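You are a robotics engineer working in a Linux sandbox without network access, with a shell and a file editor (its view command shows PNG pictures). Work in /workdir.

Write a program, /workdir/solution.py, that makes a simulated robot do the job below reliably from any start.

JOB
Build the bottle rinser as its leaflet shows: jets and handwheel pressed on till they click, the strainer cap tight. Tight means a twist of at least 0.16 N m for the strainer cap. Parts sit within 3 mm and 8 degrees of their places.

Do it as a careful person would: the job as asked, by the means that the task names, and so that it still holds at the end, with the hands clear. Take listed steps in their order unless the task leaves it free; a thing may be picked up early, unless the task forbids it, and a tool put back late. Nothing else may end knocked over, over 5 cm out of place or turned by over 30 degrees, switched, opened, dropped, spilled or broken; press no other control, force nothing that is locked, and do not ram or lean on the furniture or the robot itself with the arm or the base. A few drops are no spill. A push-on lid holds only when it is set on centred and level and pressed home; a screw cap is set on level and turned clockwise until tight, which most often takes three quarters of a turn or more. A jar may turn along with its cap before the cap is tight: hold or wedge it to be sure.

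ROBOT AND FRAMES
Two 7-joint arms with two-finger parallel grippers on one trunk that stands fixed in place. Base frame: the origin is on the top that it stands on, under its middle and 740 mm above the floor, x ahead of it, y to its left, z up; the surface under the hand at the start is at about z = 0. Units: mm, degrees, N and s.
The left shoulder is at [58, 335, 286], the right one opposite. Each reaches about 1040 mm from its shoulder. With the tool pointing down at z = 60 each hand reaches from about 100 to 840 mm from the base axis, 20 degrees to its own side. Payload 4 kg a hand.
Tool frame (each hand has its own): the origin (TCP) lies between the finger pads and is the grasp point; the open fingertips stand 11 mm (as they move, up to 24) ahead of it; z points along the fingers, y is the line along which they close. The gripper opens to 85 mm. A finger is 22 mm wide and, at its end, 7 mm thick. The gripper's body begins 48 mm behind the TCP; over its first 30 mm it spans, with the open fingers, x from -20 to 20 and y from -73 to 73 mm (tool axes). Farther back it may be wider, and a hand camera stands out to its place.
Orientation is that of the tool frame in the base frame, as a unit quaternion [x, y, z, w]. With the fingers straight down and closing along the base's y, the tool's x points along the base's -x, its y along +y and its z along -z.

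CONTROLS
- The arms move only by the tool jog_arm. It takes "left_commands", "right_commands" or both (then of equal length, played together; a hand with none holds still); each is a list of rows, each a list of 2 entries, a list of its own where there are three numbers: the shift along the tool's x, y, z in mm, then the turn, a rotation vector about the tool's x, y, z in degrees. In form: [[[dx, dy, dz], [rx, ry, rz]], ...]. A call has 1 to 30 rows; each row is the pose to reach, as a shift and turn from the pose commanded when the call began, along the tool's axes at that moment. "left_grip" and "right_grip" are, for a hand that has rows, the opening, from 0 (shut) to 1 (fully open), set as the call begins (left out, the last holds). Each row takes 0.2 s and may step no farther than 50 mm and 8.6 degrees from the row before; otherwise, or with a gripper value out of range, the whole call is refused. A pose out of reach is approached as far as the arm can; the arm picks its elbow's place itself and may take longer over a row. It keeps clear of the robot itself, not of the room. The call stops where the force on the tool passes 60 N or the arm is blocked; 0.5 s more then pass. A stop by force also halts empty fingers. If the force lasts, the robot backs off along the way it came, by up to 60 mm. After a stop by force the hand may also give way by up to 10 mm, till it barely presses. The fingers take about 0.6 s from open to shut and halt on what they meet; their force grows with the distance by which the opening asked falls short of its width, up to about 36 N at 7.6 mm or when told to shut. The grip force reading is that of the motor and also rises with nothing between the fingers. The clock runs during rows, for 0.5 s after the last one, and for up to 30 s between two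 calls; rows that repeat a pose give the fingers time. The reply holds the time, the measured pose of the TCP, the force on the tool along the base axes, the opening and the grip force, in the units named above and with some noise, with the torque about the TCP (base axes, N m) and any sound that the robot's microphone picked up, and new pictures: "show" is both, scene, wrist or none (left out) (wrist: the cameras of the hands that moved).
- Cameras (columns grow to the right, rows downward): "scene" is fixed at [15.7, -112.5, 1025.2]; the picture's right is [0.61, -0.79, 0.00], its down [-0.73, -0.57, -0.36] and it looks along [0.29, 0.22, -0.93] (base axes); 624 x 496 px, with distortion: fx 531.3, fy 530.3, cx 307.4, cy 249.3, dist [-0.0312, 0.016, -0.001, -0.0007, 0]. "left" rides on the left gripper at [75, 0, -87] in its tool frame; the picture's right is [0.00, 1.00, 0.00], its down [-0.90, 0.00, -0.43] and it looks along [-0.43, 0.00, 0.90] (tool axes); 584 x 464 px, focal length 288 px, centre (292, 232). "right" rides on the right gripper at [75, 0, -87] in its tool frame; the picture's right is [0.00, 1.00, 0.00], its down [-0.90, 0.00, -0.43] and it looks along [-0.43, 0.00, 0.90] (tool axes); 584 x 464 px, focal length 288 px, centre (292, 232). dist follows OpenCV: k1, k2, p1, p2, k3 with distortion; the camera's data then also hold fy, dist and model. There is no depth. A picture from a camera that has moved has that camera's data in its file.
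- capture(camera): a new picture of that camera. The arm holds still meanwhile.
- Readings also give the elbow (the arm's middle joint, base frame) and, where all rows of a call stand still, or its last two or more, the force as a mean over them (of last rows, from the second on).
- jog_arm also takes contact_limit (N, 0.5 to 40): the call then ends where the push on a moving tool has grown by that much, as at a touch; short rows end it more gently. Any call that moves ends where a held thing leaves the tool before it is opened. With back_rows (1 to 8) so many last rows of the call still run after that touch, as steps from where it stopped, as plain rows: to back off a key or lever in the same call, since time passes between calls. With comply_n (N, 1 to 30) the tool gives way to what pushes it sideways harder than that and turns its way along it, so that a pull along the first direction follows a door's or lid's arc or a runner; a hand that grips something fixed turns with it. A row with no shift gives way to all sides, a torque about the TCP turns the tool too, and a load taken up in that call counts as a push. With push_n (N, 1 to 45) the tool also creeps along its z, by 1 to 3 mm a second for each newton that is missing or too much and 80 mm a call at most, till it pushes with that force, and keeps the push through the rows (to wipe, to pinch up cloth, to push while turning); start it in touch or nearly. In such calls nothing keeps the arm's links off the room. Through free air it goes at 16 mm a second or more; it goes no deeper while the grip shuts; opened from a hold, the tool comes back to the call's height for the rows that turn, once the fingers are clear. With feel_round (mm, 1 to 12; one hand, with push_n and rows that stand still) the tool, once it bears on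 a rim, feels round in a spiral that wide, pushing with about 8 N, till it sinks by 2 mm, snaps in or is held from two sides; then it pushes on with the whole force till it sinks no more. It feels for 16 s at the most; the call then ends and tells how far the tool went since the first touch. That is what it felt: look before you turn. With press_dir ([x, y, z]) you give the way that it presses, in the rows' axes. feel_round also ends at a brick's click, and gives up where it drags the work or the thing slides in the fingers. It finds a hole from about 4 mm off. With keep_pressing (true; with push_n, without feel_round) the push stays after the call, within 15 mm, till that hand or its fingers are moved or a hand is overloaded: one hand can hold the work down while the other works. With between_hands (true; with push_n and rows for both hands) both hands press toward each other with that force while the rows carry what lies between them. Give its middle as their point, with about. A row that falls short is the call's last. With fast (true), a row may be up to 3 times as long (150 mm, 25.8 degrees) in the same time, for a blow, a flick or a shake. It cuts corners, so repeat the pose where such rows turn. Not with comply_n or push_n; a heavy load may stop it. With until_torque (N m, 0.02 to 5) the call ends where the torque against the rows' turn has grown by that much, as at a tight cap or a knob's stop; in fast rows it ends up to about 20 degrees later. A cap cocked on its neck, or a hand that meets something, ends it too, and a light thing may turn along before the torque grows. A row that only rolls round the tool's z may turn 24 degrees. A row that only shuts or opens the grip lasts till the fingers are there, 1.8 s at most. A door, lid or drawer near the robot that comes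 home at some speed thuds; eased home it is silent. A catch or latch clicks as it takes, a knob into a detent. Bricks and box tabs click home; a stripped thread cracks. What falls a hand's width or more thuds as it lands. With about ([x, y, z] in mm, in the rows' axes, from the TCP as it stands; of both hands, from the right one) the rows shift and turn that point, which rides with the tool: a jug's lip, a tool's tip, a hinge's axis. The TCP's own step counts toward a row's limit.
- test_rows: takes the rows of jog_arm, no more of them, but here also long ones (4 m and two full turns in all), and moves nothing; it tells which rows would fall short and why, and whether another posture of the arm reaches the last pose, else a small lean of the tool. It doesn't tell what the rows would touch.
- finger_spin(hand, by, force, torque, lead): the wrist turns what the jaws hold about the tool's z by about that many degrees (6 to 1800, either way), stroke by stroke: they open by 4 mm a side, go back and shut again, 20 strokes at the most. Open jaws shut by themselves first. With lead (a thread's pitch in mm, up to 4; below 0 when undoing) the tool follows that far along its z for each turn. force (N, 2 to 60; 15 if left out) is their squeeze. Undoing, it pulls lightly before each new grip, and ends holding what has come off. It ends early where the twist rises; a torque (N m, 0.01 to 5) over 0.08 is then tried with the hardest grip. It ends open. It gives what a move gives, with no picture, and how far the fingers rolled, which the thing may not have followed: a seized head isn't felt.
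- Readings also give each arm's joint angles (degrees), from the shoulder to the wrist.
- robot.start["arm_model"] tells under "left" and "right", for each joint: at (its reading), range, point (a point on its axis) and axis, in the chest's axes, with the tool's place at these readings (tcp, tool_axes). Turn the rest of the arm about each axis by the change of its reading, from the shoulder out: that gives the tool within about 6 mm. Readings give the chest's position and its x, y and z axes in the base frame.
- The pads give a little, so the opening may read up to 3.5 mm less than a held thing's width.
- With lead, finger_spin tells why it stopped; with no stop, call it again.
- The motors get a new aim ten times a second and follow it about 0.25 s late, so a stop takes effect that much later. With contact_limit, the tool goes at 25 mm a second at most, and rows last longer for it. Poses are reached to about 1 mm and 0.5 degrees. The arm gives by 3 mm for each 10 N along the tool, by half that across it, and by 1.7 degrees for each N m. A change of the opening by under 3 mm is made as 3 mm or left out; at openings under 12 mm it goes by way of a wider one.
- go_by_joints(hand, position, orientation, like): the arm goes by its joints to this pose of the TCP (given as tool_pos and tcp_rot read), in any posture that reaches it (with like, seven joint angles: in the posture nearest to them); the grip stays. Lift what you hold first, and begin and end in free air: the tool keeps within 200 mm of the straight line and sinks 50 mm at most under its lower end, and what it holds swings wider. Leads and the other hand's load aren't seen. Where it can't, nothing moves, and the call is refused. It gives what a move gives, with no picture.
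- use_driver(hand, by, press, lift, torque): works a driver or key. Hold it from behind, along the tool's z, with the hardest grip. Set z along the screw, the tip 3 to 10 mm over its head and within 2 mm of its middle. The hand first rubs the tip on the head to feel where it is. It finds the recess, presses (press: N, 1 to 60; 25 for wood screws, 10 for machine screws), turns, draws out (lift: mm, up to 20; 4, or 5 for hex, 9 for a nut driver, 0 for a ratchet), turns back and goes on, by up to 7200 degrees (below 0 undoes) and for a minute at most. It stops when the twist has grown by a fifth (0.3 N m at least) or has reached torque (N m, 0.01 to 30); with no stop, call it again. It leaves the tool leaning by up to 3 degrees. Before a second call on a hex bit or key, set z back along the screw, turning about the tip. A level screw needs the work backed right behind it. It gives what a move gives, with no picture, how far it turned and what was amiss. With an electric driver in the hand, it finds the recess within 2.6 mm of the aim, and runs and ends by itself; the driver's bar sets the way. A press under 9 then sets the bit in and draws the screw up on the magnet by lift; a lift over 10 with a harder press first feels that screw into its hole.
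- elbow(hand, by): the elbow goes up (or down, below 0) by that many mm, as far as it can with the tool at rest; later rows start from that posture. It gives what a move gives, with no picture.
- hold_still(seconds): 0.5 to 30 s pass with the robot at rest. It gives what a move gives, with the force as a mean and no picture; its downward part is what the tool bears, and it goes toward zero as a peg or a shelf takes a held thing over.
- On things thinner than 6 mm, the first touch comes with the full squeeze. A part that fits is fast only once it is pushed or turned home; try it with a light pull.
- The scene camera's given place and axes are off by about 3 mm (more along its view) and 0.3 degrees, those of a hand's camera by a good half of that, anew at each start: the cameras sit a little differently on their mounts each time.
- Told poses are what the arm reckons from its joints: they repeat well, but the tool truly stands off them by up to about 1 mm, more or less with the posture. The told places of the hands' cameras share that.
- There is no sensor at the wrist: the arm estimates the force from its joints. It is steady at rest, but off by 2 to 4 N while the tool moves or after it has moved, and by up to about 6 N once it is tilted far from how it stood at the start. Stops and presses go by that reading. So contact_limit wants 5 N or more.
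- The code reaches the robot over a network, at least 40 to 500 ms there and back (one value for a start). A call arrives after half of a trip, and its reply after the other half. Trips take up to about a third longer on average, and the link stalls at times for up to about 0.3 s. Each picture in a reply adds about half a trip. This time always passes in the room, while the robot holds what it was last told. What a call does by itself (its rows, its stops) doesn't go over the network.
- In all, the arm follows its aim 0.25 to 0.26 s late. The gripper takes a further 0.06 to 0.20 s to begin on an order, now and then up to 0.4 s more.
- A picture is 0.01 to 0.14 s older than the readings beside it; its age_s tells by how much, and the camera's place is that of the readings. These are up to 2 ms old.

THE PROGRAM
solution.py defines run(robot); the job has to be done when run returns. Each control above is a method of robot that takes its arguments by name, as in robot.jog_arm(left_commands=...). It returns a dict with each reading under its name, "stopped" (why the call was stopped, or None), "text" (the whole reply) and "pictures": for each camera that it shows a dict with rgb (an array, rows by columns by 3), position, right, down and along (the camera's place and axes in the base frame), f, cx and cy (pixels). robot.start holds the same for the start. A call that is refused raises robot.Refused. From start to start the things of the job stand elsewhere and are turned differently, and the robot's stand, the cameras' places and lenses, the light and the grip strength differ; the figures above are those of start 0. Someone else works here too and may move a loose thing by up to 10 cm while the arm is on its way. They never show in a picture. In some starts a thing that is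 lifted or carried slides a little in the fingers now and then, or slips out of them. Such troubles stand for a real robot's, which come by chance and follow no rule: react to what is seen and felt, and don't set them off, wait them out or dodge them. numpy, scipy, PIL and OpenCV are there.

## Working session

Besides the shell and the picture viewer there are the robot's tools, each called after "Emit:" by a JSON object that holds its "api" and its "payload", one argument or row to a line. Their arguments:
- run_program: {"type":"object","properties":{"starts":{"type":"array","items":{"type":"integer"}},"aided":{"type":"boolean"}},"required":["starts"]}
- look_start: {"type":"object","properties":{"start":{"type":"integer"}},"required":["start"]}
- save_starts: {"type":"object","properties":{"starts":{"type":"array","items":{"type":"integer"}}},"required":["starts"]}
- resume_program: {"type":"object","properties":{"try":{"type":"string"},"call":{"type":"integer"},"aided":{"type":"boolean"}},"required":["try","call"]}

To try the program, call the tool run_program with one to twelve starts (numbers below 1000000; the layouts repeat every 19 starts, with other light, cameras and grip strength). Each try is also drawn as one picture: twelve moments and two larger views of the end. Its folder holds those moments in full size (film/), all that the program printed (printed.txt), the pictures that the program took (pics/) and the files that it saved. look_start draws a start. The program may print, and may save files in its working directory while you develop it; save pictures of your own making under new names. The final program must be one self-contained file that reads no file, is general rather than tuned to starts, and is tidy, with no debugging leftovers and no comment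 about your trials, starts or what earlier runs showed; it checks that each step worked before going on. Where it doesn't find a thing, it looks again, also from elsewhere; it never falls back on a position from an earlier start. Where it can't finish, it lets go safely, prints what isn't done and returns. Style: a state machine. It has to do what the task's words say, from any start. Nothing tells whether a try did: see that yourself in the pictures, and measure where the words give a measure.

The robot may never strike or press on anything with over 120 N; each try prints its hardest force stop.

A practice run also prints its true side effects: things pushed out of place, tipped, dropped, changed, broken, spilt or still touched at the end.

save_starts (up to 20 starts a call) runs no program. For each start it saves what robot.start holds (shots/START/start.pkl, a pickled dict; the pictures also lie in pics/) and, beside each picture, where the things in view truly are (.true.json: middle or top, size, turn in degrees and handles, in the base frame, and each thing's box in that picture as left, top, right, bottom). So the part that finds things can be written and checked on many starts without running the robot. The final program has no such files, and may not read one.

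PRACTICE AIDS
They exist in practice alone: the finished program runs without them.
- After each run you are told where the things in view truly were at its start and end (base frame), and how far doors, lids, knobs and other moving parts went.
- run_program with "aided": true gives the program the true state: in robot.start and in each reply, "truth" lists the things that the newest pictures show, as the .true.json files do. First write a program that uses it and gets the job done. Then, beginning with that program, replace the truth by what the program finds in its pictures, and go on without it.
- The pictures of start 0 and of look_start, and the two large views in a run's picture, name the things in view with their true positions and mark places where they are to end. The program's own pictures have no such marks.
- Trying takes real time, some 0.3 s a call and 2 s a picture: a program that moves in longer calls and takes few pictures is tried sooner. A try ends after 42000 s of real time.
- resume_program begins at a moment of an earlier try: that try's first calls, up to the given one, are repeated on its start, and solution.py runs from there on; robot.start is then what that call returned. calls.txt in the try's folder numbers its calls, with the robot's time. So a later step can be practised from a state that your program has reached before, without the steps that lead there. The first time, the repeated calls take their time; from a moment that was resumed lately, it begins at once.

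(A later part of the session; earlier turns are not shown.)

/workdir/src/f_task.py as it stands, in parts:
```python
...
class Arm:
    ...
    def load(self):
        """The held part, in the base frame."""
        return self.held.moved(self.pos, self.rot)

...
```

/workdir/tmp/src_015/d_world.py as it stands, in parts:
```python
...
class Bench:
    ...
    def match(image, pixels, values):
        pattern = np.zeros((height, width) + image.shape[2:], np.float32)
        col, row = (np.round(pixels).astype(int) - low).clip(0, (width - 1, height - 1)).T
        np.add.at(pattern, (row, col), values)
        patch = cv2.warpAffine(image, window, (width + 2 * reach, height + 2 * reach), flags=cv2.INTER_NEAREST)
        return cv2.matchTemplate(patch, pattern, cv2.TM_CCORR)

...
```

```bash
cd /workdir && cat > tmp/pp.py <<'E'
import pickle,numpy as np,glob,sys,re,os
np.set_printoptions(precision=0,suppress=True,linewidth=200)
pat=os.environ.get('R','015')
for run in sorted(glob.glob(f'runs/{pat}*')):
    try: s,c=pickle.load(open(f'{run}/calls.pkl','rb'))
    except Exception: continue
    st={}
    for l in open(run+'/log.txt'):
        m=re.match(r' *(\d+) +\S+ ([A-Z_]+) \w+ (\w+)',l)
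        if m: st[int(m[1])]=(m[2],m[3])
    out={};cur=None;prevk=None
    for i,(n,k,r) in enumerate(c):
        if i in st: cur=(st[i],i)
        if k.get('push_n') and not isinstance(r,str):
            h='left' if 'left_commands' in k else 'right'; p=c[i-1][2]; d=np.array(r[h+'_tool_pos'])-p[h+'_tool_pos']
            t='%s%d:%.0f'%('f' if k.get('feel_round') else '',k['push_n'],-d[2])+('*' if 'snap' in r['text'].split('heard')[-1] and 'heard' in r['text'] else '')+('!' if '60 N (' in r['text'] else '')
            if cur[0][1]=='seal': t+='w%.0f'%r[h+'_gripper_width']
            out.setdefault(cur[0][1],{}).setdefault(cur,[]).append(t)
    print(run[5:],' || '.join(k+' '+' | '.join(('S ' if kk[0][0]=='SECURE' and k!='seal' else '')+' '.join(x) for kk,x in v.items()) for k,v in out.items()))
E
python3 - < tmp/pp.py; grep -h "seated" runs/015*/log.txt | awk '{for(i=1;i<=NF;i++) if($i=="score") print $(i+1)}' | sort -n | head -8 | tr '\n' ' '; for s in 0 1 7 16 5; do grep -h "SET_DOWN\|SECURE . *[a-z]* \(cone\|jet\|strainer\|handwheel\)" runs/015_start$s/log.txt | sed "s/^/$s /"; done;  grep -h "SECURE" runs/015*/log.txt | awk '{print $5}' | sort | uniq -c
```

```text
015_start0 handwheel 30:8* || seal 32:2w24 39:16w25 45:1w26 | 39:13w25 45:16w25 | 32:2w24 39:19w25 45:1w26 | 39:8w24 | 32:2w24 39:1w25 45:28w26 | 32:4!w23 39:11w24 || jet f15:7 30:4* | f15:5 30:5* | f15:5 30:4* | f15:6 30:4*
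015_start1 handwheel 30:3* || seal 32:13w24 | 32:2w24 39:25w24 | 32:13w23 | 32:14w24 || jet f15:6 30:1 38:6* | f15:6 30:5* | f15:5 30:5* | f15:4 30:5*
015_start16 handwheel 30:9* || seal 32:13w24 | 32:13w23 | 32:14w24 | 32:15w24 || jet f15:4 30:4* | f15:6 30:4* | 30:8* | f15:6 30:5*
015_start5 handwheel 30:2* || seal 32:3w24 39:13w24 | 32:14w23 | 32:14w23 | 32:12w24 39:11w24 || jet 30:5* | f15:6 30:5* | f15:6 30:5* | f15:6 30:5*
015_start7 strainer f9:19 || handwheel 30:2* || seal 32:14w23 | 32:13w25 | 32:14w23 | 32:3w24 39:13w24 || jet 30:9* | f15:6 30:5* | f15:5 30:4* | f15:6 30:5*
0.63 0.69 0.72 0.72 0.75 0.75 0.75 0.75 7   68  247.6 SET_DOWN right strainer [ 44.9 -87.7]
7  264  683.7 SET_DOWN left seal [-43.  -15.2]
      5 cap
     22 seal
```

```bash
cd /workdir && a=$(grep "LEAVE.*seal" runs/015_start0/log.txt | head -1 | awk '{print $1}'); W=135 ./lg 015_start0 $a 335 | awk '/LEAVE/{p=1} /CHOOSE/{p=0} p' | grep -v "base True\|grip\|cl10\|EXAMINE"
```

```text
165 LEAVE right seal [43. 70.8]
167 jog r [370.9, 70.9, 99.8] F [-1.8, 1.7, -1.0] w 42.8 
171 seated [0.8 1.2 9.9] tilt 1.5 score 0.97 err [0.3 0.5 0.7] tilt 2/4 0.1s
171 SECURE right seal [43. 70.8]
176 jog r {cl7} [370.5, 70.2, 83.1] F [-2.7, 0.3, 3.1] w 23.2 ['row 7: touch
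177 jog r {'push_n': 32} [371.3, 71.6, 80.6] F [-7.0, -3.0, 32.0] w 24.4 
178 jog r [371.5, 71.2, 82.6] F [-2.2, 0.0, 3.0] w 23.2 ['row 3: LEFT
179 jog r [372.0, 76.3, 96.2] F [-0.7, 2.7, -0.5] w 22.8 
180 jog r {'push_n': 39} [372.2, 77.7, 80.2] F [-7.8, -5.7, 38.2] w 24.8 
181 jog r [372.1, 77.1, 81.1] F [-3.0, -4.1, 8.2] w 24.0 
182 jog r {'push_n': 45} [372.4, 79.0, 80.0] F [-9.5, -10.6, 44.5] w 25.6 
183 jog r [372.3, 79.3, 81.5] F [-2.9, -4.3, 9.4] w 24.0 
184 jog r [372.9, 82.0, 98.8] F [-0.3, 1.2, -0.9] w 22.8 
188 seated [0.2 0.2 7. ] tilt 7.2 score 0.96 err [ 0. 0.1 -0.3] tilt 7/11 0.1s
188 SECURE right seal [43. 70.8]
193 jog r {cl7} [369.8, 69.4, 80.9] F [-3.1, 1.1, 3.1] w 23.2 ['row 7: touch
194 jog r {'push_n': 39} [371.1, 68.7, 68.2] F [-7.5, -9.2, 34.4] w 24.8 
195 jog r [371.8, 69.9, 70.4] F [-1.9, 3.2, 2.3] w 23.2 ['row 3: LEFT
196 jog r [371.8, 69.6, 83.2] F [-2.1, 2.5, 0.3] w 22.8 
197 jog r {'push_n': 45} [372.9, 69.7, 67.7] F [-9.1, -12.2, 45.3] w 25.2 
198 jog r [372.9, 70.0, 70.5] F [-1.9, 2.0, 3.0] w 23.2 ['row 4: LEFT
199 jog r [373.5, 71.0, 88.6] F [-2.6, 1.3, -1.4] w 22.8 
200 jog r [374.4, 70.2, 108.6] F [-1.5, 1.9, 0.3] w 22.8 
204 seated [ 0.4 0.7 -1.7] tilt 4.1 score 0.96 err [-0. -0.3 -0.1] tilt 4/0 0.1s
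225 LEAVE left seal [ 43. -15.2]
227 jog l [365.7, -16.9, 99.4] F [-0.7, 0.9, -1.1] w 43.6 
231 seated [ 0.6 -0.2 11.2] tilt 2.4 score 0.96 err [ 2.3 -1.1 -1.1] tilt 2/1 0.1s
231 SECURE left seal [ 43. -15.2]
236 jog l {cl7} [371.8, -16.5, 82.6] F [-0.5, 0.7, 2.0] w 22.8 ['row 6: touch
237 jog l {'push_n': 32} [373.7, -18.2, 80.3] F [-4.3, 6.1, 31.4] w 24.0 
238 jog l [373.5, -18.2, 82.3] F [0.3, 2.4, 2.6] w 22.8 ['row 3: LEFT
239 jog l [375.9, -20.1, 94.2] F [-0.9, 0.0, -2.0] w 22.8 
240 jog l {'push_n': 39} [375.3, -20.5, 75.3] F [-8.4, 6.7, 39.1] w 24.8 
241 jog l [374.8, -20.1, 75.7] F [-4.1, 4.4, 5.9] w 23.2 
242 jog l {'push_n': 45} [376.2, -21.1, 74.9] F [-9.5, 11.0, 43.9] w 25.6 
243 jog l [375.2, -20.3, 75.0] F [-4.7, 5.0, 8.8] w 23.6 
244 jog l [377.1, -22.7, 93.6] F [-0.4, 0.4, -1.3] w 22.8 
249 seated [-0.3 -0.4 4.4] tilt 1.1 score 0.96 err [ 2.2 -0.9 -2. ] tilt 1/9 0.1s
249 SECURE left seal [ 43. -15.2]
254 jog l {cl7} [372.2, -16.6, 76.5] F [-0.4, 0.9, 0.5] w 22.8 ['row 6: touch
255 jog l {'push_n': 39} [373.2, -18.7, 68.1] F [-6.0, 7.1, 39.3] w 24.0 
256 jog l [373.5, -18.5, 69.5] F [-2.2, 3.4, 7.2] w 23.2 
257 jog l [374.4, -19.5, 82.6] F [-1.0, 1.2, -0.9] w 22.8 ['row 3: LEFT
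258 jog l [373.5, -18.4, 89.6] F [-0.9, 1.6, -1.0] w 22.8 
263 seated [ 0. -0.8 -0. ] tilt 1.3 score 0.97 err [ 1.7 -1.7 -1.5] tilt 1/0 0.1s
283 LEAVE left seal [-43. -15.2]
285 jog l [284.5, -17.3, 96.5] F [-0.3, 0.7, -0.9] w 42.8 
289 seated [ 0. -1.7 10.6] tilt 7.0 score 0.94 err [ 1.9 -0.4 -1.3] tilt 7/2 0.1s
289 SECURE left seal [-43. -15.2]
294 jog l {cl7} [285.3, -17.6, 82.6] F [-1.0, 2.1, 1.6] w 23.2 ['row 6: touch
295 jog l {'push_n': 32} [286.0, -19.4, 80.6] F [-5.0, 4.9, 32.1] w 24.0 
296 jog l [286.3, -18.8, 81.3] F [-2.4, 4.0, 6.2] w 23.6 
297 jog l {'push_n': 39} [286.3, -20.4, 80.3] F [-8.3, 9.1, 40.2] w 24.8 
298 jog l [286.5, -19.3, 82.1] F [-0.8, 2.6, 3.4] w 23.2 ['row 3: LEFT
299 jog l [285.2, -21.3, 95.9] F [-0.3, 1.1, -1.7] w 22.8 
300 jog l {'push_n': 45} [287.9, -21.2, 68.1] F [-2.9, 8.3, 35.8] w 25.6 
301 jog l [288.0, -21.3, 69.0] F [-3.1, 5.5, 11.3] w 26.0 
302 jog l [288.6, -23.7, 88.3] F [-0.3, 1.9, -0.4] w 22.8 ['row 4: LEFT
303 jog l [288.4, -21.9, 97.4] F [-0.1, 0.9, -1.1] w 22.8 
307 seated [-0.4 -0.4 0.8] tilt 1.8 score 0.98 err [ 2.3 -1.9 -1. ] tilt 2/3 0.1s
328 LEAVE left seal [-43. 70.8]
330 jog l [291.3, 68.4, 94.7] F [-1.3, 1.5, -1.2] w 42.8 
334 seated [ 1. -0.2 9.9] tilt 5.0 score 0.94 err [ 2.2 0.4 -1.3] tilt 5/0 0.1s
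334 SECURE left seal [-43. 70.8]
```

```bash
cd /workdir && cat src/f_task.py
```

```text
# ---------------------------------------------------------------- moving

class Arm:
    """One arm with its gripper, its camera and the part that it holds (in the tool's frame)."""

    STILL = [[0.0, 0.0, 0.0], [0.0, 0.0, 0.0]]
    # How far the joints give (radians for each N mm), and the tool along its own axes (mm for each N).
    JOINT_GIVE = np.repeat((0.845e-6, 1.96e-6), (4, 3))
    TOOL_GIVE = np.array([0.11, 0.11, 0.3])

    def __init__(self, robot, name):
        self.robot, self.name, self.side = robot, name, SIDE[name]
        self.chain = Chain(robot.start["arm_model"][name], np.array(robot.start["chest position"], float))
        self.rest = np.array([330.0, 430.0 * self.side, 300.0])
        self.mount, self.calibrated = np.zeros(6), False
        self.camera_poses, self.bias = [], np.zeros(3)
        self.held = None
        # Postures to which no way was found.
        self.shunned = []
        # Whether a click has been heard, and where the hand was when it felt something leave it.
        self.clicked, self.slipped = False, None
        self.read(robot.start)

    def read(self, reply):
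        self.pos = reply[f"{self.name}_tool_pos"] + self.bias
        self.rot = Rotation.from_quat(reply[f"{self.name}_tcp_rot"]).as_matrix()
        self.q = np.array(reply[f"{self.name}_joint angles"], float)
        self.force = np.array(reply[f"{self.name}_ft_force"], float)
        self.width, self.squeeze = reply[f"{self.name}_gripper_width"], reply[f"{self.name}_grip_force"]
        self.clicked |= re.search(r"heard:.*(snap|click)", reply.get("text", "")) is not None
        if self.emptied(reply):
            self.slipped = self.pos
        return reply

    @staticmethod
    def emptied(reply):
        return "left the tool" in (reply.get("stopped") or "")

    def gripping(self):
        return self.squeeze > 0.6 and self.width > 5

    def column(self):
        return np.linspace((*self.chain.shoulder[:2], 40, 55), (*self.chain.shoulder[:2], 340, 55), 7)

    def body(self):
        """Points (tool frame) on the hand and on what it holds."""
        width = int(self.width)
        load = [self.held.at(self.held.shape.skin[::9])] if self.held else []
        return np.concatenate([*gripper(width, width), *load])

    def load(self):
        """The held part, in the base frame."""
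        return self.held.moved(self.pos, self.rot)

    def give(self):
        """How far the tool yields to a force, as a matrix in mm for each N."""
        places, axes, _ = self.chain.forward(self.q)
        levers = np.cross(axes[0], places[0, 7] - places[0, :7])
        return levers.T * self.JOINT_GIVE @ levers + self.rot * self.TOOL_GIVE @ self.rot.T

    def look(self, other):
        """Takes a picture. The tool's pose is then reckoned from the camera's, so that the two agree exactly."""
        picture = self.robot.capture(camera=self.name)["pictures"][self.name]
        axes = np.stack([picture[key] for key in ("right", "down", "along")], 1)
        told = self.pos - self.bias
        self.camera_poses.append(self.rot.T @ np.column_stack([axes, picture["position"] - told]))
        camera = np.mean(self.camera_poses, 0)
        rot = Rotation.from_matrix(axes @ camera[:, :3].T).as_matrix()
        self.pos = picture["position"] - rot @ camera[:, 3]
        self.bias = self.pos - told
        limbs = other.chain.balls(other.q)[0][:Chain.LINKS if other.held else None]
        body = np.concatenate([BOOM, self.column(), other.column(), limbs])
        return View(picture, self.mount, self.pos, rot, self.width, body)

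    def jog(self, rows, **options):
        return self.read(self.robot.jog_arm(**{f"{self.name}_commands": rows}, **options))

    def glide(self, pos, rot=None, stride=12.0, **options):
        """Goes straight to a pose, by at most stride a row; tells whether nothing was in the way."""
        rot = self.rot if rot is None else rot
        for _ in range(3):
            shift, twist = (pos - self.pos) @ self.rot, np.degrees(Rotation.from_matrix(self.rot.T @ rot).as_rotvec())
            count = min(30, int(max(np.linalg.norm(shift) / stride, np.linalg.norm(twist) / 4)) + 1)
            shares = np.arange(1, count + 1) / count
            reply = self.jog([[(share * shift).tolist(), (share * twist).tolist()] for share in shares], **options)
            if not self.emptied(reply):
                break
        return not reply["stopped"]

    def carrying(self, goal):
        """The tool's pose that has the held part at a goal, with the least turn."""
        rot = align(self.load().axis, goal.axis) @ self.rot
        return goal.pos - rot @ self.held.pos, rot

    def tug(self, shift, limit):
        """Lifts what is held, and tells whether it came; if it resists, the hand goes back."""
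        start = self.pos
        came = self.glide(start + shift, stride=3.0, contact_limit=limit)
        if not came:
            self.glide(start, stride=3.0)
        return came

    def swing(self, pos, rot, q):
        self.bias = np.zeros(3)
        reply = self.read(self.robot.go_by_joints(hand=self.name, position=pos.tolist(), like=q.tolist(),
                                                  orientation=Rotation.from_matrix(rot).as_quat().tolist()))
        if reply["stopped"]:
            raise Trouble(reply["stopped"])

    def grip(self, opening):
        if self.emptied(self.jog([self.STILL], **{f"{self.name}_grip": float(np.clip(opening / 85.0, 0, 1))})):
            self.jog([self.STILL] * 4)

    def hold(self, part):
        """Notes a part (base frame) as held; the pads have centred it between them."""
        held = part.seen_from(self.pos, self.rot)
        self.held = Thing.about(part.kind, held.centre * (1, 0, 1), unit(held.axis * (1, 0, 1)))
        self.slipped = None

    def release(self):
        """Opens the fingers, and returns the part as it was left."""
        part, self.held = self.load(), None
        self.grip(max(self.width, SPECS[part.kind].width) + RELEASE)
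        return part

    def push(self, force, way=-UP, rock=0.0, **options):
        """Presses, rocking by some degrees, and then takes the arm's aim back out of the work."""
        turns = rock * heading(np.arange(0.0, 720.0, 72.0)) @ self.rot if rock else np.zeros((6, 3))
        self.jog([[self.STILL[0], twist] for twist in turns.tolist()] + [self.STILL] * 2,
                 push_n=force, press_dir=(way @ self.rot).tolist(), **options)
        self.glide(self.pos + self.give() @ (self.force - self.force.clip(-2.5, 2.5)), stride=6.0)

    def press(self, forces, depth, pin=None):
        """Presses down with one force after the other, till something clicks or the hand has sunk by depth.

        A part that has its pin (at that place) in a bore is pressed so that the yielding arm puts no side load on it.
        """
        floor = self.pos[2] - depth
        for count, force in enumerate(forces):
            if self.clicked or count and self.pos[2] < floor:
                break
            if pin is None:
                self.push(force)
            else:
                self.push(force, -unit(self.give() @ UP), 2.0 * (count > 0), about=((pin - self.pos) @ self.rot).tolist())

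    def screw(self):
        """Turns a cap clockwise; tells whether it came tight."""
        reply = self.read(self.robot.finger_spin(hand=self.name, by=900, force=15, torque=0.26, lead=2.5))
        return "rose to the torque asked for" in reply["text"]


# ---------------------------------------------------------------- the job

LEAFLET = ([("strainer", HOUSING_PLACE), ("cap", HOUSING_PLACE), ("handwheel", STEM_PLACE)]
           + [(kind, place) for kind in ("seal", "cone", "jet") for place in BOSS_PLACES])
CLICKING = ("handwheel", "jet")
REVERSIBLE = ("seal", "strainer")
STATIONS = ((390, 470), (230, 370), (390, 260), (200, 170), (390, 60), (220, 0))
# How a part on its seat is worked home: the height on it to which the fingertips go, their opening on the way there
# and at work, and the forces with which they press in turn.
Finish = namedtuple("Finish", "height opened width forces")
FINISHES = {"strainer": Finish(34.0, 0.0, 0.0, (8,)),
            "cap": Finish(11.0, 47.0, 34.6, ()),
            "handwheel": Finish(22.0, 0.0, 0.0, (30, 38, 45)),
            "seal": Finish(9.0, 23.0, 23.0, (32, 39, 45)),
            "cone": Finish(28.0, 41.0, 41.0, (8,)),
            "jet": Finish(48.0, 40.0, 13.6, (30, 38, 45))}
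# How often a part is worked on its seat before it is taken off again, and how far it may slide in the fingers then.
PRESSES, SLIDE = 4, 14.0

State = enum.Enum("State", "SURVEY CHOOSE SEARCH INSPECT PICK CARRY OFFER TAKE INSERT ENGAGE LEAVE SET_DOWN EXAMINE "
                           "SECURE RECOVER FINISH DONE")


class Step:
    """One part to be fitted at one place of the base."""

    def __init__(self, kind, place):
        self.kind, self.place, self.spec = kind, place[:2], SPECS[kind]
        self.tries = self.presses = 0
        self.fastened = self.done = False

    def seat(self, base, level):
        return Thing(self.kind, base.at((*self.place, level)), np.eye(3))

    def miss(self, base, part):
        """How far a part's foot is off this seat's axis, and its level over the plate."""
        local = (part.pos - base.pos) @ base.rot
        return np.linalg.norm(local[:2] - self.place), local[2]

    def bears(self, base, part):
        """Whether a part sits on this seat well enough to be worked home."""
        offset, level = self.miss(base, part)
        return part.kind == self.kind and offset < 4 and level < self.spec.mouth + 6 and angle(part.axis, UP) < 20


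class Job:
    """The state machine. Each state's method does its work and returns the next state."""

    def __init__(self, robot):
        self.robot = robot
        self.arms = {name: Arm(robot, name) for name in HANDS}
        self.arm = self.arms["left"]
        self.bench = Bench([arm.chain.shoulder for arm in self.arms.values()])
        self.steps = [Step(kind, place) for kind, place in LEAFLET]
        self.step = self.part = self.lost = self.base = None
        self.surveys = self.troubles = self.snags = 0
        self.outdated = True

    def run(self):
        state = State.SURVEY
        while state is not State.DONE:
            try:
                state = getattr(self, state.name.lower())()
            except (Trouble, self.robot.Refused) as trouble:
                print(f"{state.name.lower()}: {trouble}")
                self.troubles += 1
                state = State.DONE if state is State.FINISH else State.RECOVER if self.troubles < 60 else State.FINISH
        missing = [step.kind for step in self.waiting()]
        print("not fitted: " + ", ".join(missing) if missing else "the rinser is built")

    # ------------------------------------------------------------ shared moves

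    @property
    def other(self):
        return self.arms["left" if self.arm.name == "right" else "right"]

    def waiting(self):
        return [step for step in self.steps if not step.done]

    def planner(self, without=None, firm=None):
        return Planner(self.arm, self.other, self.bench.terrain(without), self.bench.unseen, firm)

    def look(self):
        return self.arm.look(self.other)

    def travel(self, pos, rot, q):
        arm, planner, banned = self.arm, self.planner(), []
        while q is not None and len(banned) < 7:
            route = planner.route(arm.body(), q, banned)
            if route is None:
                break
            places, _, axes = arm.chain.forward(route)
            places[-1, 7], axes[-1] = pos, rot
            for leg in range(1, len(route)):
                try:
                    arm.swing(places[leg, 7], axes[leg], route[leg])
                except self.robot.Refused:
                    banned.append(route[leg - 1:leg + 1])
                    break
            else:
                return
            # Rows get the hand out of corners from which the joints find no way.
            path = arm.pos + np.linspace(15.0, 90.0, 6)[:, None] * unit(arm.rest + 150.0 * UP - arm.pos)
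            if len(banned) % 2 == 0 and planner.clears(arm.body(), path, arm.rot[None], 6, 10).all():
                arm.glide(path[-1])
        arm.shunned += [] if q is None else [q]
        raise Trouble("no free way to the pose")

    def hover(self, pos, rot, q, least, way=UP):
        """Travels to where the hand stands clear over a pose."""
        planner = self.planner()
        above = pos + way * planner.lift(self.arm.body(), pos, rot, least, way)
        self.travel(above, rot, planner.shifted(q, above, rot))

    def rise(self, least=20.0):
        """Draws the hand up, clear of everything."""
        arm = self.arm
        way = UP if arm.held else way_in(arm.rot)
        arm.glide(arm.pos + way * self.planner().lift(arm.body(), arm.pos, arm.rot, least, way), stride=8.0)

    def park(self):
        arm = self.arm
        if np.linalg.norm(arm.pos - arm.rest) > 10:
            rot = tool_axes(90.0 * arm.side)
            self.travel(arm.rest, rot, self.planner().posture(arm.rest, rot)[0])

    def use(self, name):
        """Takes one arm into use, with the other out of its way."""
        self.arm = self.arms[name]
        self.arm = self.other
        self.park()
        self.arm = self.other

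    def part_hands(self):
        """After a handover, made or not, draws the empty hand away and leaves the other one in use."""
        if self.other.held:
            self.arm = self.other
        empty = self.other
        if np.linalg.norm(empty.pos - self.arm.pos) < 170:
            empty.grip(HANDOVER)
            empty.glide(empty.pos - 150.0 * empty.rot[:, 2], stride=8.0)
            self.arm.grip(0.0)
        if self.arm.held:
            self.use(self.arm.name)

    def glances(self, aims, depth, hint=None):
        """Pictures of points (each with its offset from the picture's middle), as far as they can be had."""
        views = []
        for point, side in aims:
            pose = self.planner().vantage(point, depth, side, self.arm.rot if hint is None else hint)
            if pose:
                self.travel(pose.pos, pose.rot, pose.q)
                views.append(self.look())
        return views

    def close_look(self, point):
        """Two near pictures of a point, from either side."""
        side = np.copysign(40.0, (point - self.arm.pos) @ self.arm.rot[:, 1])
        for depth in (95.0, 150.0):
            views = self.glances([(point, side), (point, -side)], depth)
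            if len(views) == 2:
                return views
        raise Trouble("no place to look from")

    def assembly(self):
        """The shape of the base as far as it is built."""
        return base_shape([(SHAPES[step.kind], np.append(step.place, step.spec.home)) for step in self.steps
                           if step.done and step.kind not in ("strainer", "jet")])

    def calibrate(self):
< truncated lines 326-414 >
....placing(held, spots)))
        return restaged if not direct or restaged and restaged.cost + 4 < direct.cost else direct

    # ------------------------------------------------------------ states

    def survey(self):
        """Looks over the whole bench with both hands' cameras."""
        if self.surveys == 6:
            return State.FINISH
        shift = min(self.surveys, 1) * 55.0 * heading(137.5 * self.surveys)
        self.surveys += 1
        views = []
        for name in HANDS:
            self.use(name)
            side = self.arm.side
            self.arm.grip(85.0)
            views += self.glances([((x, side * y, 0.0) + shift, 0.0) for x, y in STATIONS], 215.0, tool_axes(90.0 * side))
        furniture = find_furniture(views, self.assembly())
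        if not furniture:
            return State.SURVEY
        self.bench.furnish(*furniture)
        self.base = self.bench.base
        for name in reversed(HANDS):
            if not self.arms[name].calibrated:
                self.use(name)
                views += self.calibrate()
        for view in views:
            view.refresh()
        self.bench.furnish(furniture[0], self.base, *furniture[2:])
        self.bench.fitted = {step: step.seat(self.base, step.spec.home) for step in self.bench.fitted}
        self.bench.update(views)
        self.lost, self.outdated = None, False
        return State.CHOOSE

    def choose(self):
        """Picks the next step of the leaflet, a part and the arm to move it. Strays on the base are moved first."""
        bench, waiting = self.bench, self.waiting()
        if not waiting or waiting[0].tries >= 20:
            return State.FINISH
        if self.outdated:
            return State.SURVEY
        if self.lost is not None:
            return State.SEARCH
        kind = waiting[0].kind
        waiting = [step for step in waiting if step.kind == kind]
        for step in waiting:
            for part in list(bench.loose):
                if step not in bench.fitted and step.presses < PRESSES and step.bears(self.base, part):
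                    bench.loose.remove(part)
                    bench.fitted[step] = part
            if step in bench.fitted:
                self.step = step
                return State.EXAMINE
        strays = [part for part in bench.loose if bench.on_base(part)]
        parts = [part for part in strays if part.setbacks < 7] or [part for part in bench.loose if part.kind == kind]
        if not parts:
            return State.SURVEY
        waiting[0].tries += 1
        self.part = min(parts, key=lambda part: (part.setbacks, part.score < SURE[part.kind], -part.centre[2]))
        swap = self.part.setbacks % 3 == 2 and abs(self.part.centre[1]) < 260
        self.use("left" if (self.part.centre[1] > 0) != swap else "right")

        def merit(step):
            free = all(step.miss(self.base, part)[0] > 30 for part in strays if part is not self.part)
            return free, np.linalg.norm(step.seat(self.base, 0).pos - self.arm.chain.shoulder)

        self.step = max(waiting, key=merit)
        return State.INSPECT

    def search(self):
        """Looks round the place where a part went missing."""
        point, self.lost = self.lost * (1, 1, 0), None
        self.bench.update(self.glances([(point + 70.0 * way, 0.0) for way in heading(np.arange(45.0, 360.0, 90.0))], 190.0))
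        return State.CHOOSE

    def inspect(self):
        """Measures the chosen part and its neighbours from near."""
        part = self.part
        part.setbacks += 1
        views = self.close_look(part.centre)
        self.bench.refit_edges(views)
        self.bench.update(views, part.centre)
        part.setbacks -= 1
        if part in self.bench.loose:
            return State.PICK
        if self.bench.lacking(part.kind):
            self.lost = part.centre
        return State.CHOOSE

    def pick(self):
        arm, part, spec = self.arm, self.part, SPECS[self.part.kind]
        grasp = self.plan_grasp()
        part.setbacks += 1
        if not grasp:
            raise Trouble(f"no grasp for the {part.kind}")
        arm.grip(grasp.opening)
        self.hover(grasp.pos, grasp.rot, grasp.q, 30.0, way_in(grasp.rot))
        view, others = self.look(), neighbours(part, self.bench.parts(part))
        again = fit(part, [view], (2, 2, 0.2, 1, 1, 1), others=others)
        score, share = agreement(again, view, others, hues=HUES)
        shift = again.centre - part.centre
        if share > 0.3 and (score < 0.8 * FOUND[part.kind] or np.linalg.norm(shift) > 3.5):
            raise Trouble(f"the {part.kind} isn't where it was")
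        goal = grasp.pos + 0.7 * shift * (share > 0.3)
        if not arm.glide(goal + 8.0 * way_in(grasp.rot), grasp.rot, stride=5.0, contact_limit=10):
            raise Trouble("the fingers met something")
        if not arm.glide(goal, grasp.rot, stride=2.0, contact_limit=8) and np.linalg.norm(arm.pos - goal) > 2.5:
            raise Trouble("the fingers met something")
        arm.grip(spec.shut - 5.0 * self.wedged(part))
        arm.hold(grasp.part.shifted(goal - grasp.pos))
        if not (arm.gripping() or part.kind == "seal") or arm.width > spec.width + 3.5:
            arm.release()
            raise Trouble(f"the fingers didn't close on the {part.kind} alone")
        if not arm.tug(12.0 * (part.axis if part.axis[2] > 0.97 else UP), 9 if self.bench.on_base(part) else 20):
            arm.release()
            for step in self.waiting():
                step.presses = 0
            raise Trouble(f"the {part.kind} didn't come along")
        self.bench.loose.remove(part)
        self.snags = 0
        self.rise()
        self.check_hold()
        return State.SET_DOWN if grasp.purpose is for_moving else State.CARRY

    def carry(self):
        """Takes the held part over its seat."""
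        step, held = self.step, self.arm.held
        if held.kind == "jet" and angle(held.axis, -UP) > 45:
            return State.OFFER
        place = self.planner().placing(held, [(step.seat(self.base, step.spec.entered), 0.0)])
        if not place:
            return State.SET_DOWN
        self.hover(place.pos, place.rot, place.q, step.spec.mouth - step.spec.entered + 36.0)
        return State.INSERT

    def offer(self):
        """Holds a jet out to the other hand, tip first, beside the base."""
        arm = self.arm
        middle = self.base.pos * (1, 1, 0) + (0.0, arm.side * (210.0 - 40.0 * self.snags), 0.0)
        axis = unit((0.25, -arm.side, 1.15))
        goals = [(Thing.about("jet", middle + height * UP, axis), height / 50) for height in (125, 175)]
        place = taking(arm.held) and self.planner().placing(arm.held, goals)
        if not place:
            return State.SET_DOWN
        self.travel(place.pos, place.rot, place.q)
        self.check_hold()
        return State.TAKE

    def take(self):
        """Takes the offered jet by its top with the other hand."""
        giver, taker, jet, hold = self.arm, self.other, self.arm.load(), taking(self.arm.held)
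        if not hold:
            return State.SET_DOWN
        pos, rot = giver.pos + giver.rot @ hold.pos, giver.rot @ hold.rot
        self.arm, away = taker, pos + 150.0 * jet.axis
        taker.grip(HANDOVER)
        self.travel(away, rot, self.planner().posture(away, rot)[0])
        taker.glide(pos + 55.0 * jet.axis, rot)
        view = self.look()
        seen = judge(fit(jet, [view], (3, 3, 3, 2, 2, 2), (6, 5, 4, 3, 2, 1.5)), [view], (), 1, HUES)
        if seen.score > 0.25:
            pos, jet = pos + seen.centre - jet.centre, seen
        taker.glide(pos, rot, stride=4.0, contact_limit=9)
        if np.linalg.norm(taker.pos - pos) > 6:
            raise Trouble("the hands didn't get together")
        taker.grip(0.0)
        if not taker.gripping() or taker.width > SPECS["jet"].width + 3.5:
            raise Trouble("the fingers didn't close on the jet alone")
        taker.hold(jet)
        giver.held = None
        self.part_hands()
        self.check_hold()
        return State.CARRY

    def insert(self):
        """Lines the held part up with its seat and lowers it."""
        arm, step, spec = self.arm, self.step, self.step.spec
        view = self.check_hold()
        self.snags += 1
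        if not self.locate_base([view], [arm.load()]) or self.snags > 4 or self.waiting()[0].kind != step.kind:
            return State.SET_DOWN
        pos, rot = arm.carrying(step.seat(self.base, spec.entered))
        crowded = self.planner().crowding(gripper(spec.width, spec.width), pos[None] + 2.0 * UP, rot[None])[0] == np.inf
        if crowded or angle(arm.load().axis, UP) > 10:
            return State.CARRY
        clear = 35.0 if step.kind == "cap" else spec.mouth
        self.lower(clear + 12.0, stride=5.0, contact_limit=10)
        self.check_hold()
        self.lower(clear + 4.0, stride=3.0, contact_limit=10)
        arm.clicked = False
        ring = step.kind in ("seal", "cone")
        self.lower(spec.entered - 1.0, stride=1.6, contact_limit=10 if ring else 7)
        return State.LEAVE if ring else State.ENGAGE

    def engage(self):
        """Feels for the seat if the part has met its rim, and presses in a part that clicks."""
        arm, kind = self.arm, self.step.kind
        pos, rot, entered = arm.pos, arm.rot, self.entered()
        if not entered:
            arm.push(15 if kind in CLICKING else 9, feel_round=4)
            entered = self.entered() or pos[2] - arm.pos[2] > 4
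            if entered and kind in CLICKING and not arm.clicked:
                arm.glide(np.append(pos[:2], arm.pos[2]), rot, stride=2.0, contact_limit=7)
        if entered and kind in CLICKING:
            arm.press(FINISHES[kind].forces, SLIDE, arm.load().pos)
        return State.LEAVE if entered or arm.clicked or not arm.tug(30.0 * UP, 8) else State.INSERT

    def leave(self):
        """Lets go of the part on its seat."""
        step = self.step
        step.fastened, step.presses = self.arm.clicked and step.kind in CLICKING, 0
        self.bench.fitted[step] = step.seat(self.base, max(step.miss(self.base, self.arm.release())[1], step.spec.home))
        self.rise()
        return State.EXAMINE

    def set_down(self):
        """Puts the held part on a free spot, to be taken anew."""
        arm = self.arm
        goals = self.restaging(arm.held.kind) + self.resting_places(arm.held.kind, [(arm.load().axis, 14.0)])
        place = self.planner().placing(arm.held, goals)
        if not place:
            raise Trouble("no place to put the part down")
        self.hover(place.pos, place.rot, place.q, 20.0)
        self.check_hold()
        arm.glide(place.pos + 8.0 * UP, stride=5.0, contact_limit=8)
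        arm.glide(place.pos - 4.0 * UP, stride=2.0, contact_limit=6)
        self.put_back(arm.release())
        self.rise()
        return State.CHOOSE

    def examine(self):
        """Sees how the part sits on its seat."""
        step, spec, bench = self.step, self.step.spec, self.bench
        left = bench.fitted[step]
        views = self.close_look(left.centre)
        if not self.locate_base(views, [left]):
            return State.SURVEY
        del bench.fitted[step]
        part = seated_pose(step.seat(self.base, spec.home), spec.mouth - spec.home, views, [bench.terrain()])
        if part.score < SEATED[step.kind]:
            self.lost = left.centre
            step.presses += 1
            return State.CHOOSE
        offset, level = step.miss(self.base, part)
        fast = step.fastened or step.kind not in (*CLICKING, "cap") or step.presses >= 2
        home = offset < 4 and level < spec.home + (5.0 if step.fastened else 2.6 if step.presses else 1.8)
        spent = step.presses >= (PRESSES if level < spec.mouth - 3 else 2)
        if not (home or step.fastened) and (spent or not step.bears(self.base, part)):
            self.put_back(part)
            step.presses = PRESSES
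            return State.CHOOSE
        bench.fitted[step] = part if step.kind == "jet" and not home else step.seat(self.base, max(level, spec.home))
        if not (home and fast) and step.presses < PRESSES:
            return State.SECURE
        step.done, self.arm.shunned = True, []
        return State.CHOOSE

    def secure(self):
        """Screws the cap tight, or presses another part home."""
        arm, step, finish = self.arm, self.step, FINISHES[self.step.kind]
        part = self.bench.fitted[step]
        level = step.miss(self.base, part)[1]
        grasping = finish.opened > finish.width
        step.presses += 1
        tips = step.seat(self.base, level if grasping else step.spec.home).at((0, 0, finish.height))
        pose = self.planner(part).upright(tips, finish.width, finish.opened, part.axis)
        if not pose:
            raise Trouble(f"no way to get at the {step.kind}")
        arm.grip(finish.opened)
        self.hover(pose.pos, pose.rot, pose.q, 36.0)
        if not self.locate_base([self.look()], [part]):
            return State.SURVEY
        foot = step.seat(self.base, level).pos
        goal = np.append(foot[:2], pose.pos[2])
        arm.glide(goal + (level - step.spec.home + 6.0) * UP, pose.rot, stride=5.0, contact_limit=10)
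        arm.glide(goal, pose.rot, stride=2.0, contact_limit=7)
        if grasping and arm.pos[2] > goal[2] + 3:
            raise Trouble("the fingers met something")
        arm.clicked = False
        if step.kind == "cap":
            step.fastened = any(arm.screw() for _ in range(3))
        elif step.kind in CLICKING:
            arm.grip(0.0)
            arm.press(finish.forces, SLIDE, foot)
            step.fastened |= arm.clicked
            arm.grip(grasping * (finish.width + RELEASE))
        else:
            arm.press(finish.forces[min(step.presses, len(finish.forces)) - 1:], arm.pos[2] - goal[2] - 3.0)
        self.rise()
        return State.EXAMINE

    def recover(self):
        """Gets the hand clear after a trouble, and takes stock of what it holds."""
        self.part_hands()
        arm = self.arm
        if arm.held and not arm.tug(15.0 * UP, 10):
            if self.step.bears(self.base, arm.load()):
                return State.LEAVE
            self.put_back(arm.release())
        if not arm.held and arm.gripping():
            arm.grip(arm.width + RELEASE)
        self.rise(5.0 if arm.held else 20.0)
        if not arm.held:
            return State.CHOOSE
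        self.check_hold()
        self.snags += 1
        onward = self.snags < 3 and arm.held.kind == self.step.kind and not self.outdated
        return State.CARRY if onward else State.SET_DOWN

    def finish(self):
        """Lets go of whatever is held, and takes both arms out of the way."""
        self.part_hands()
        arm = self.arm
        if arm.held:
            arm.glide(arm.pos * (1, 1, 0), stride=4.0, contact_limit=6)
            arm.release()
            self.rise()
        self.park()
        self.use(arm.name)
        return State.DONE


def run(robot):
    Job(robot).run()
```

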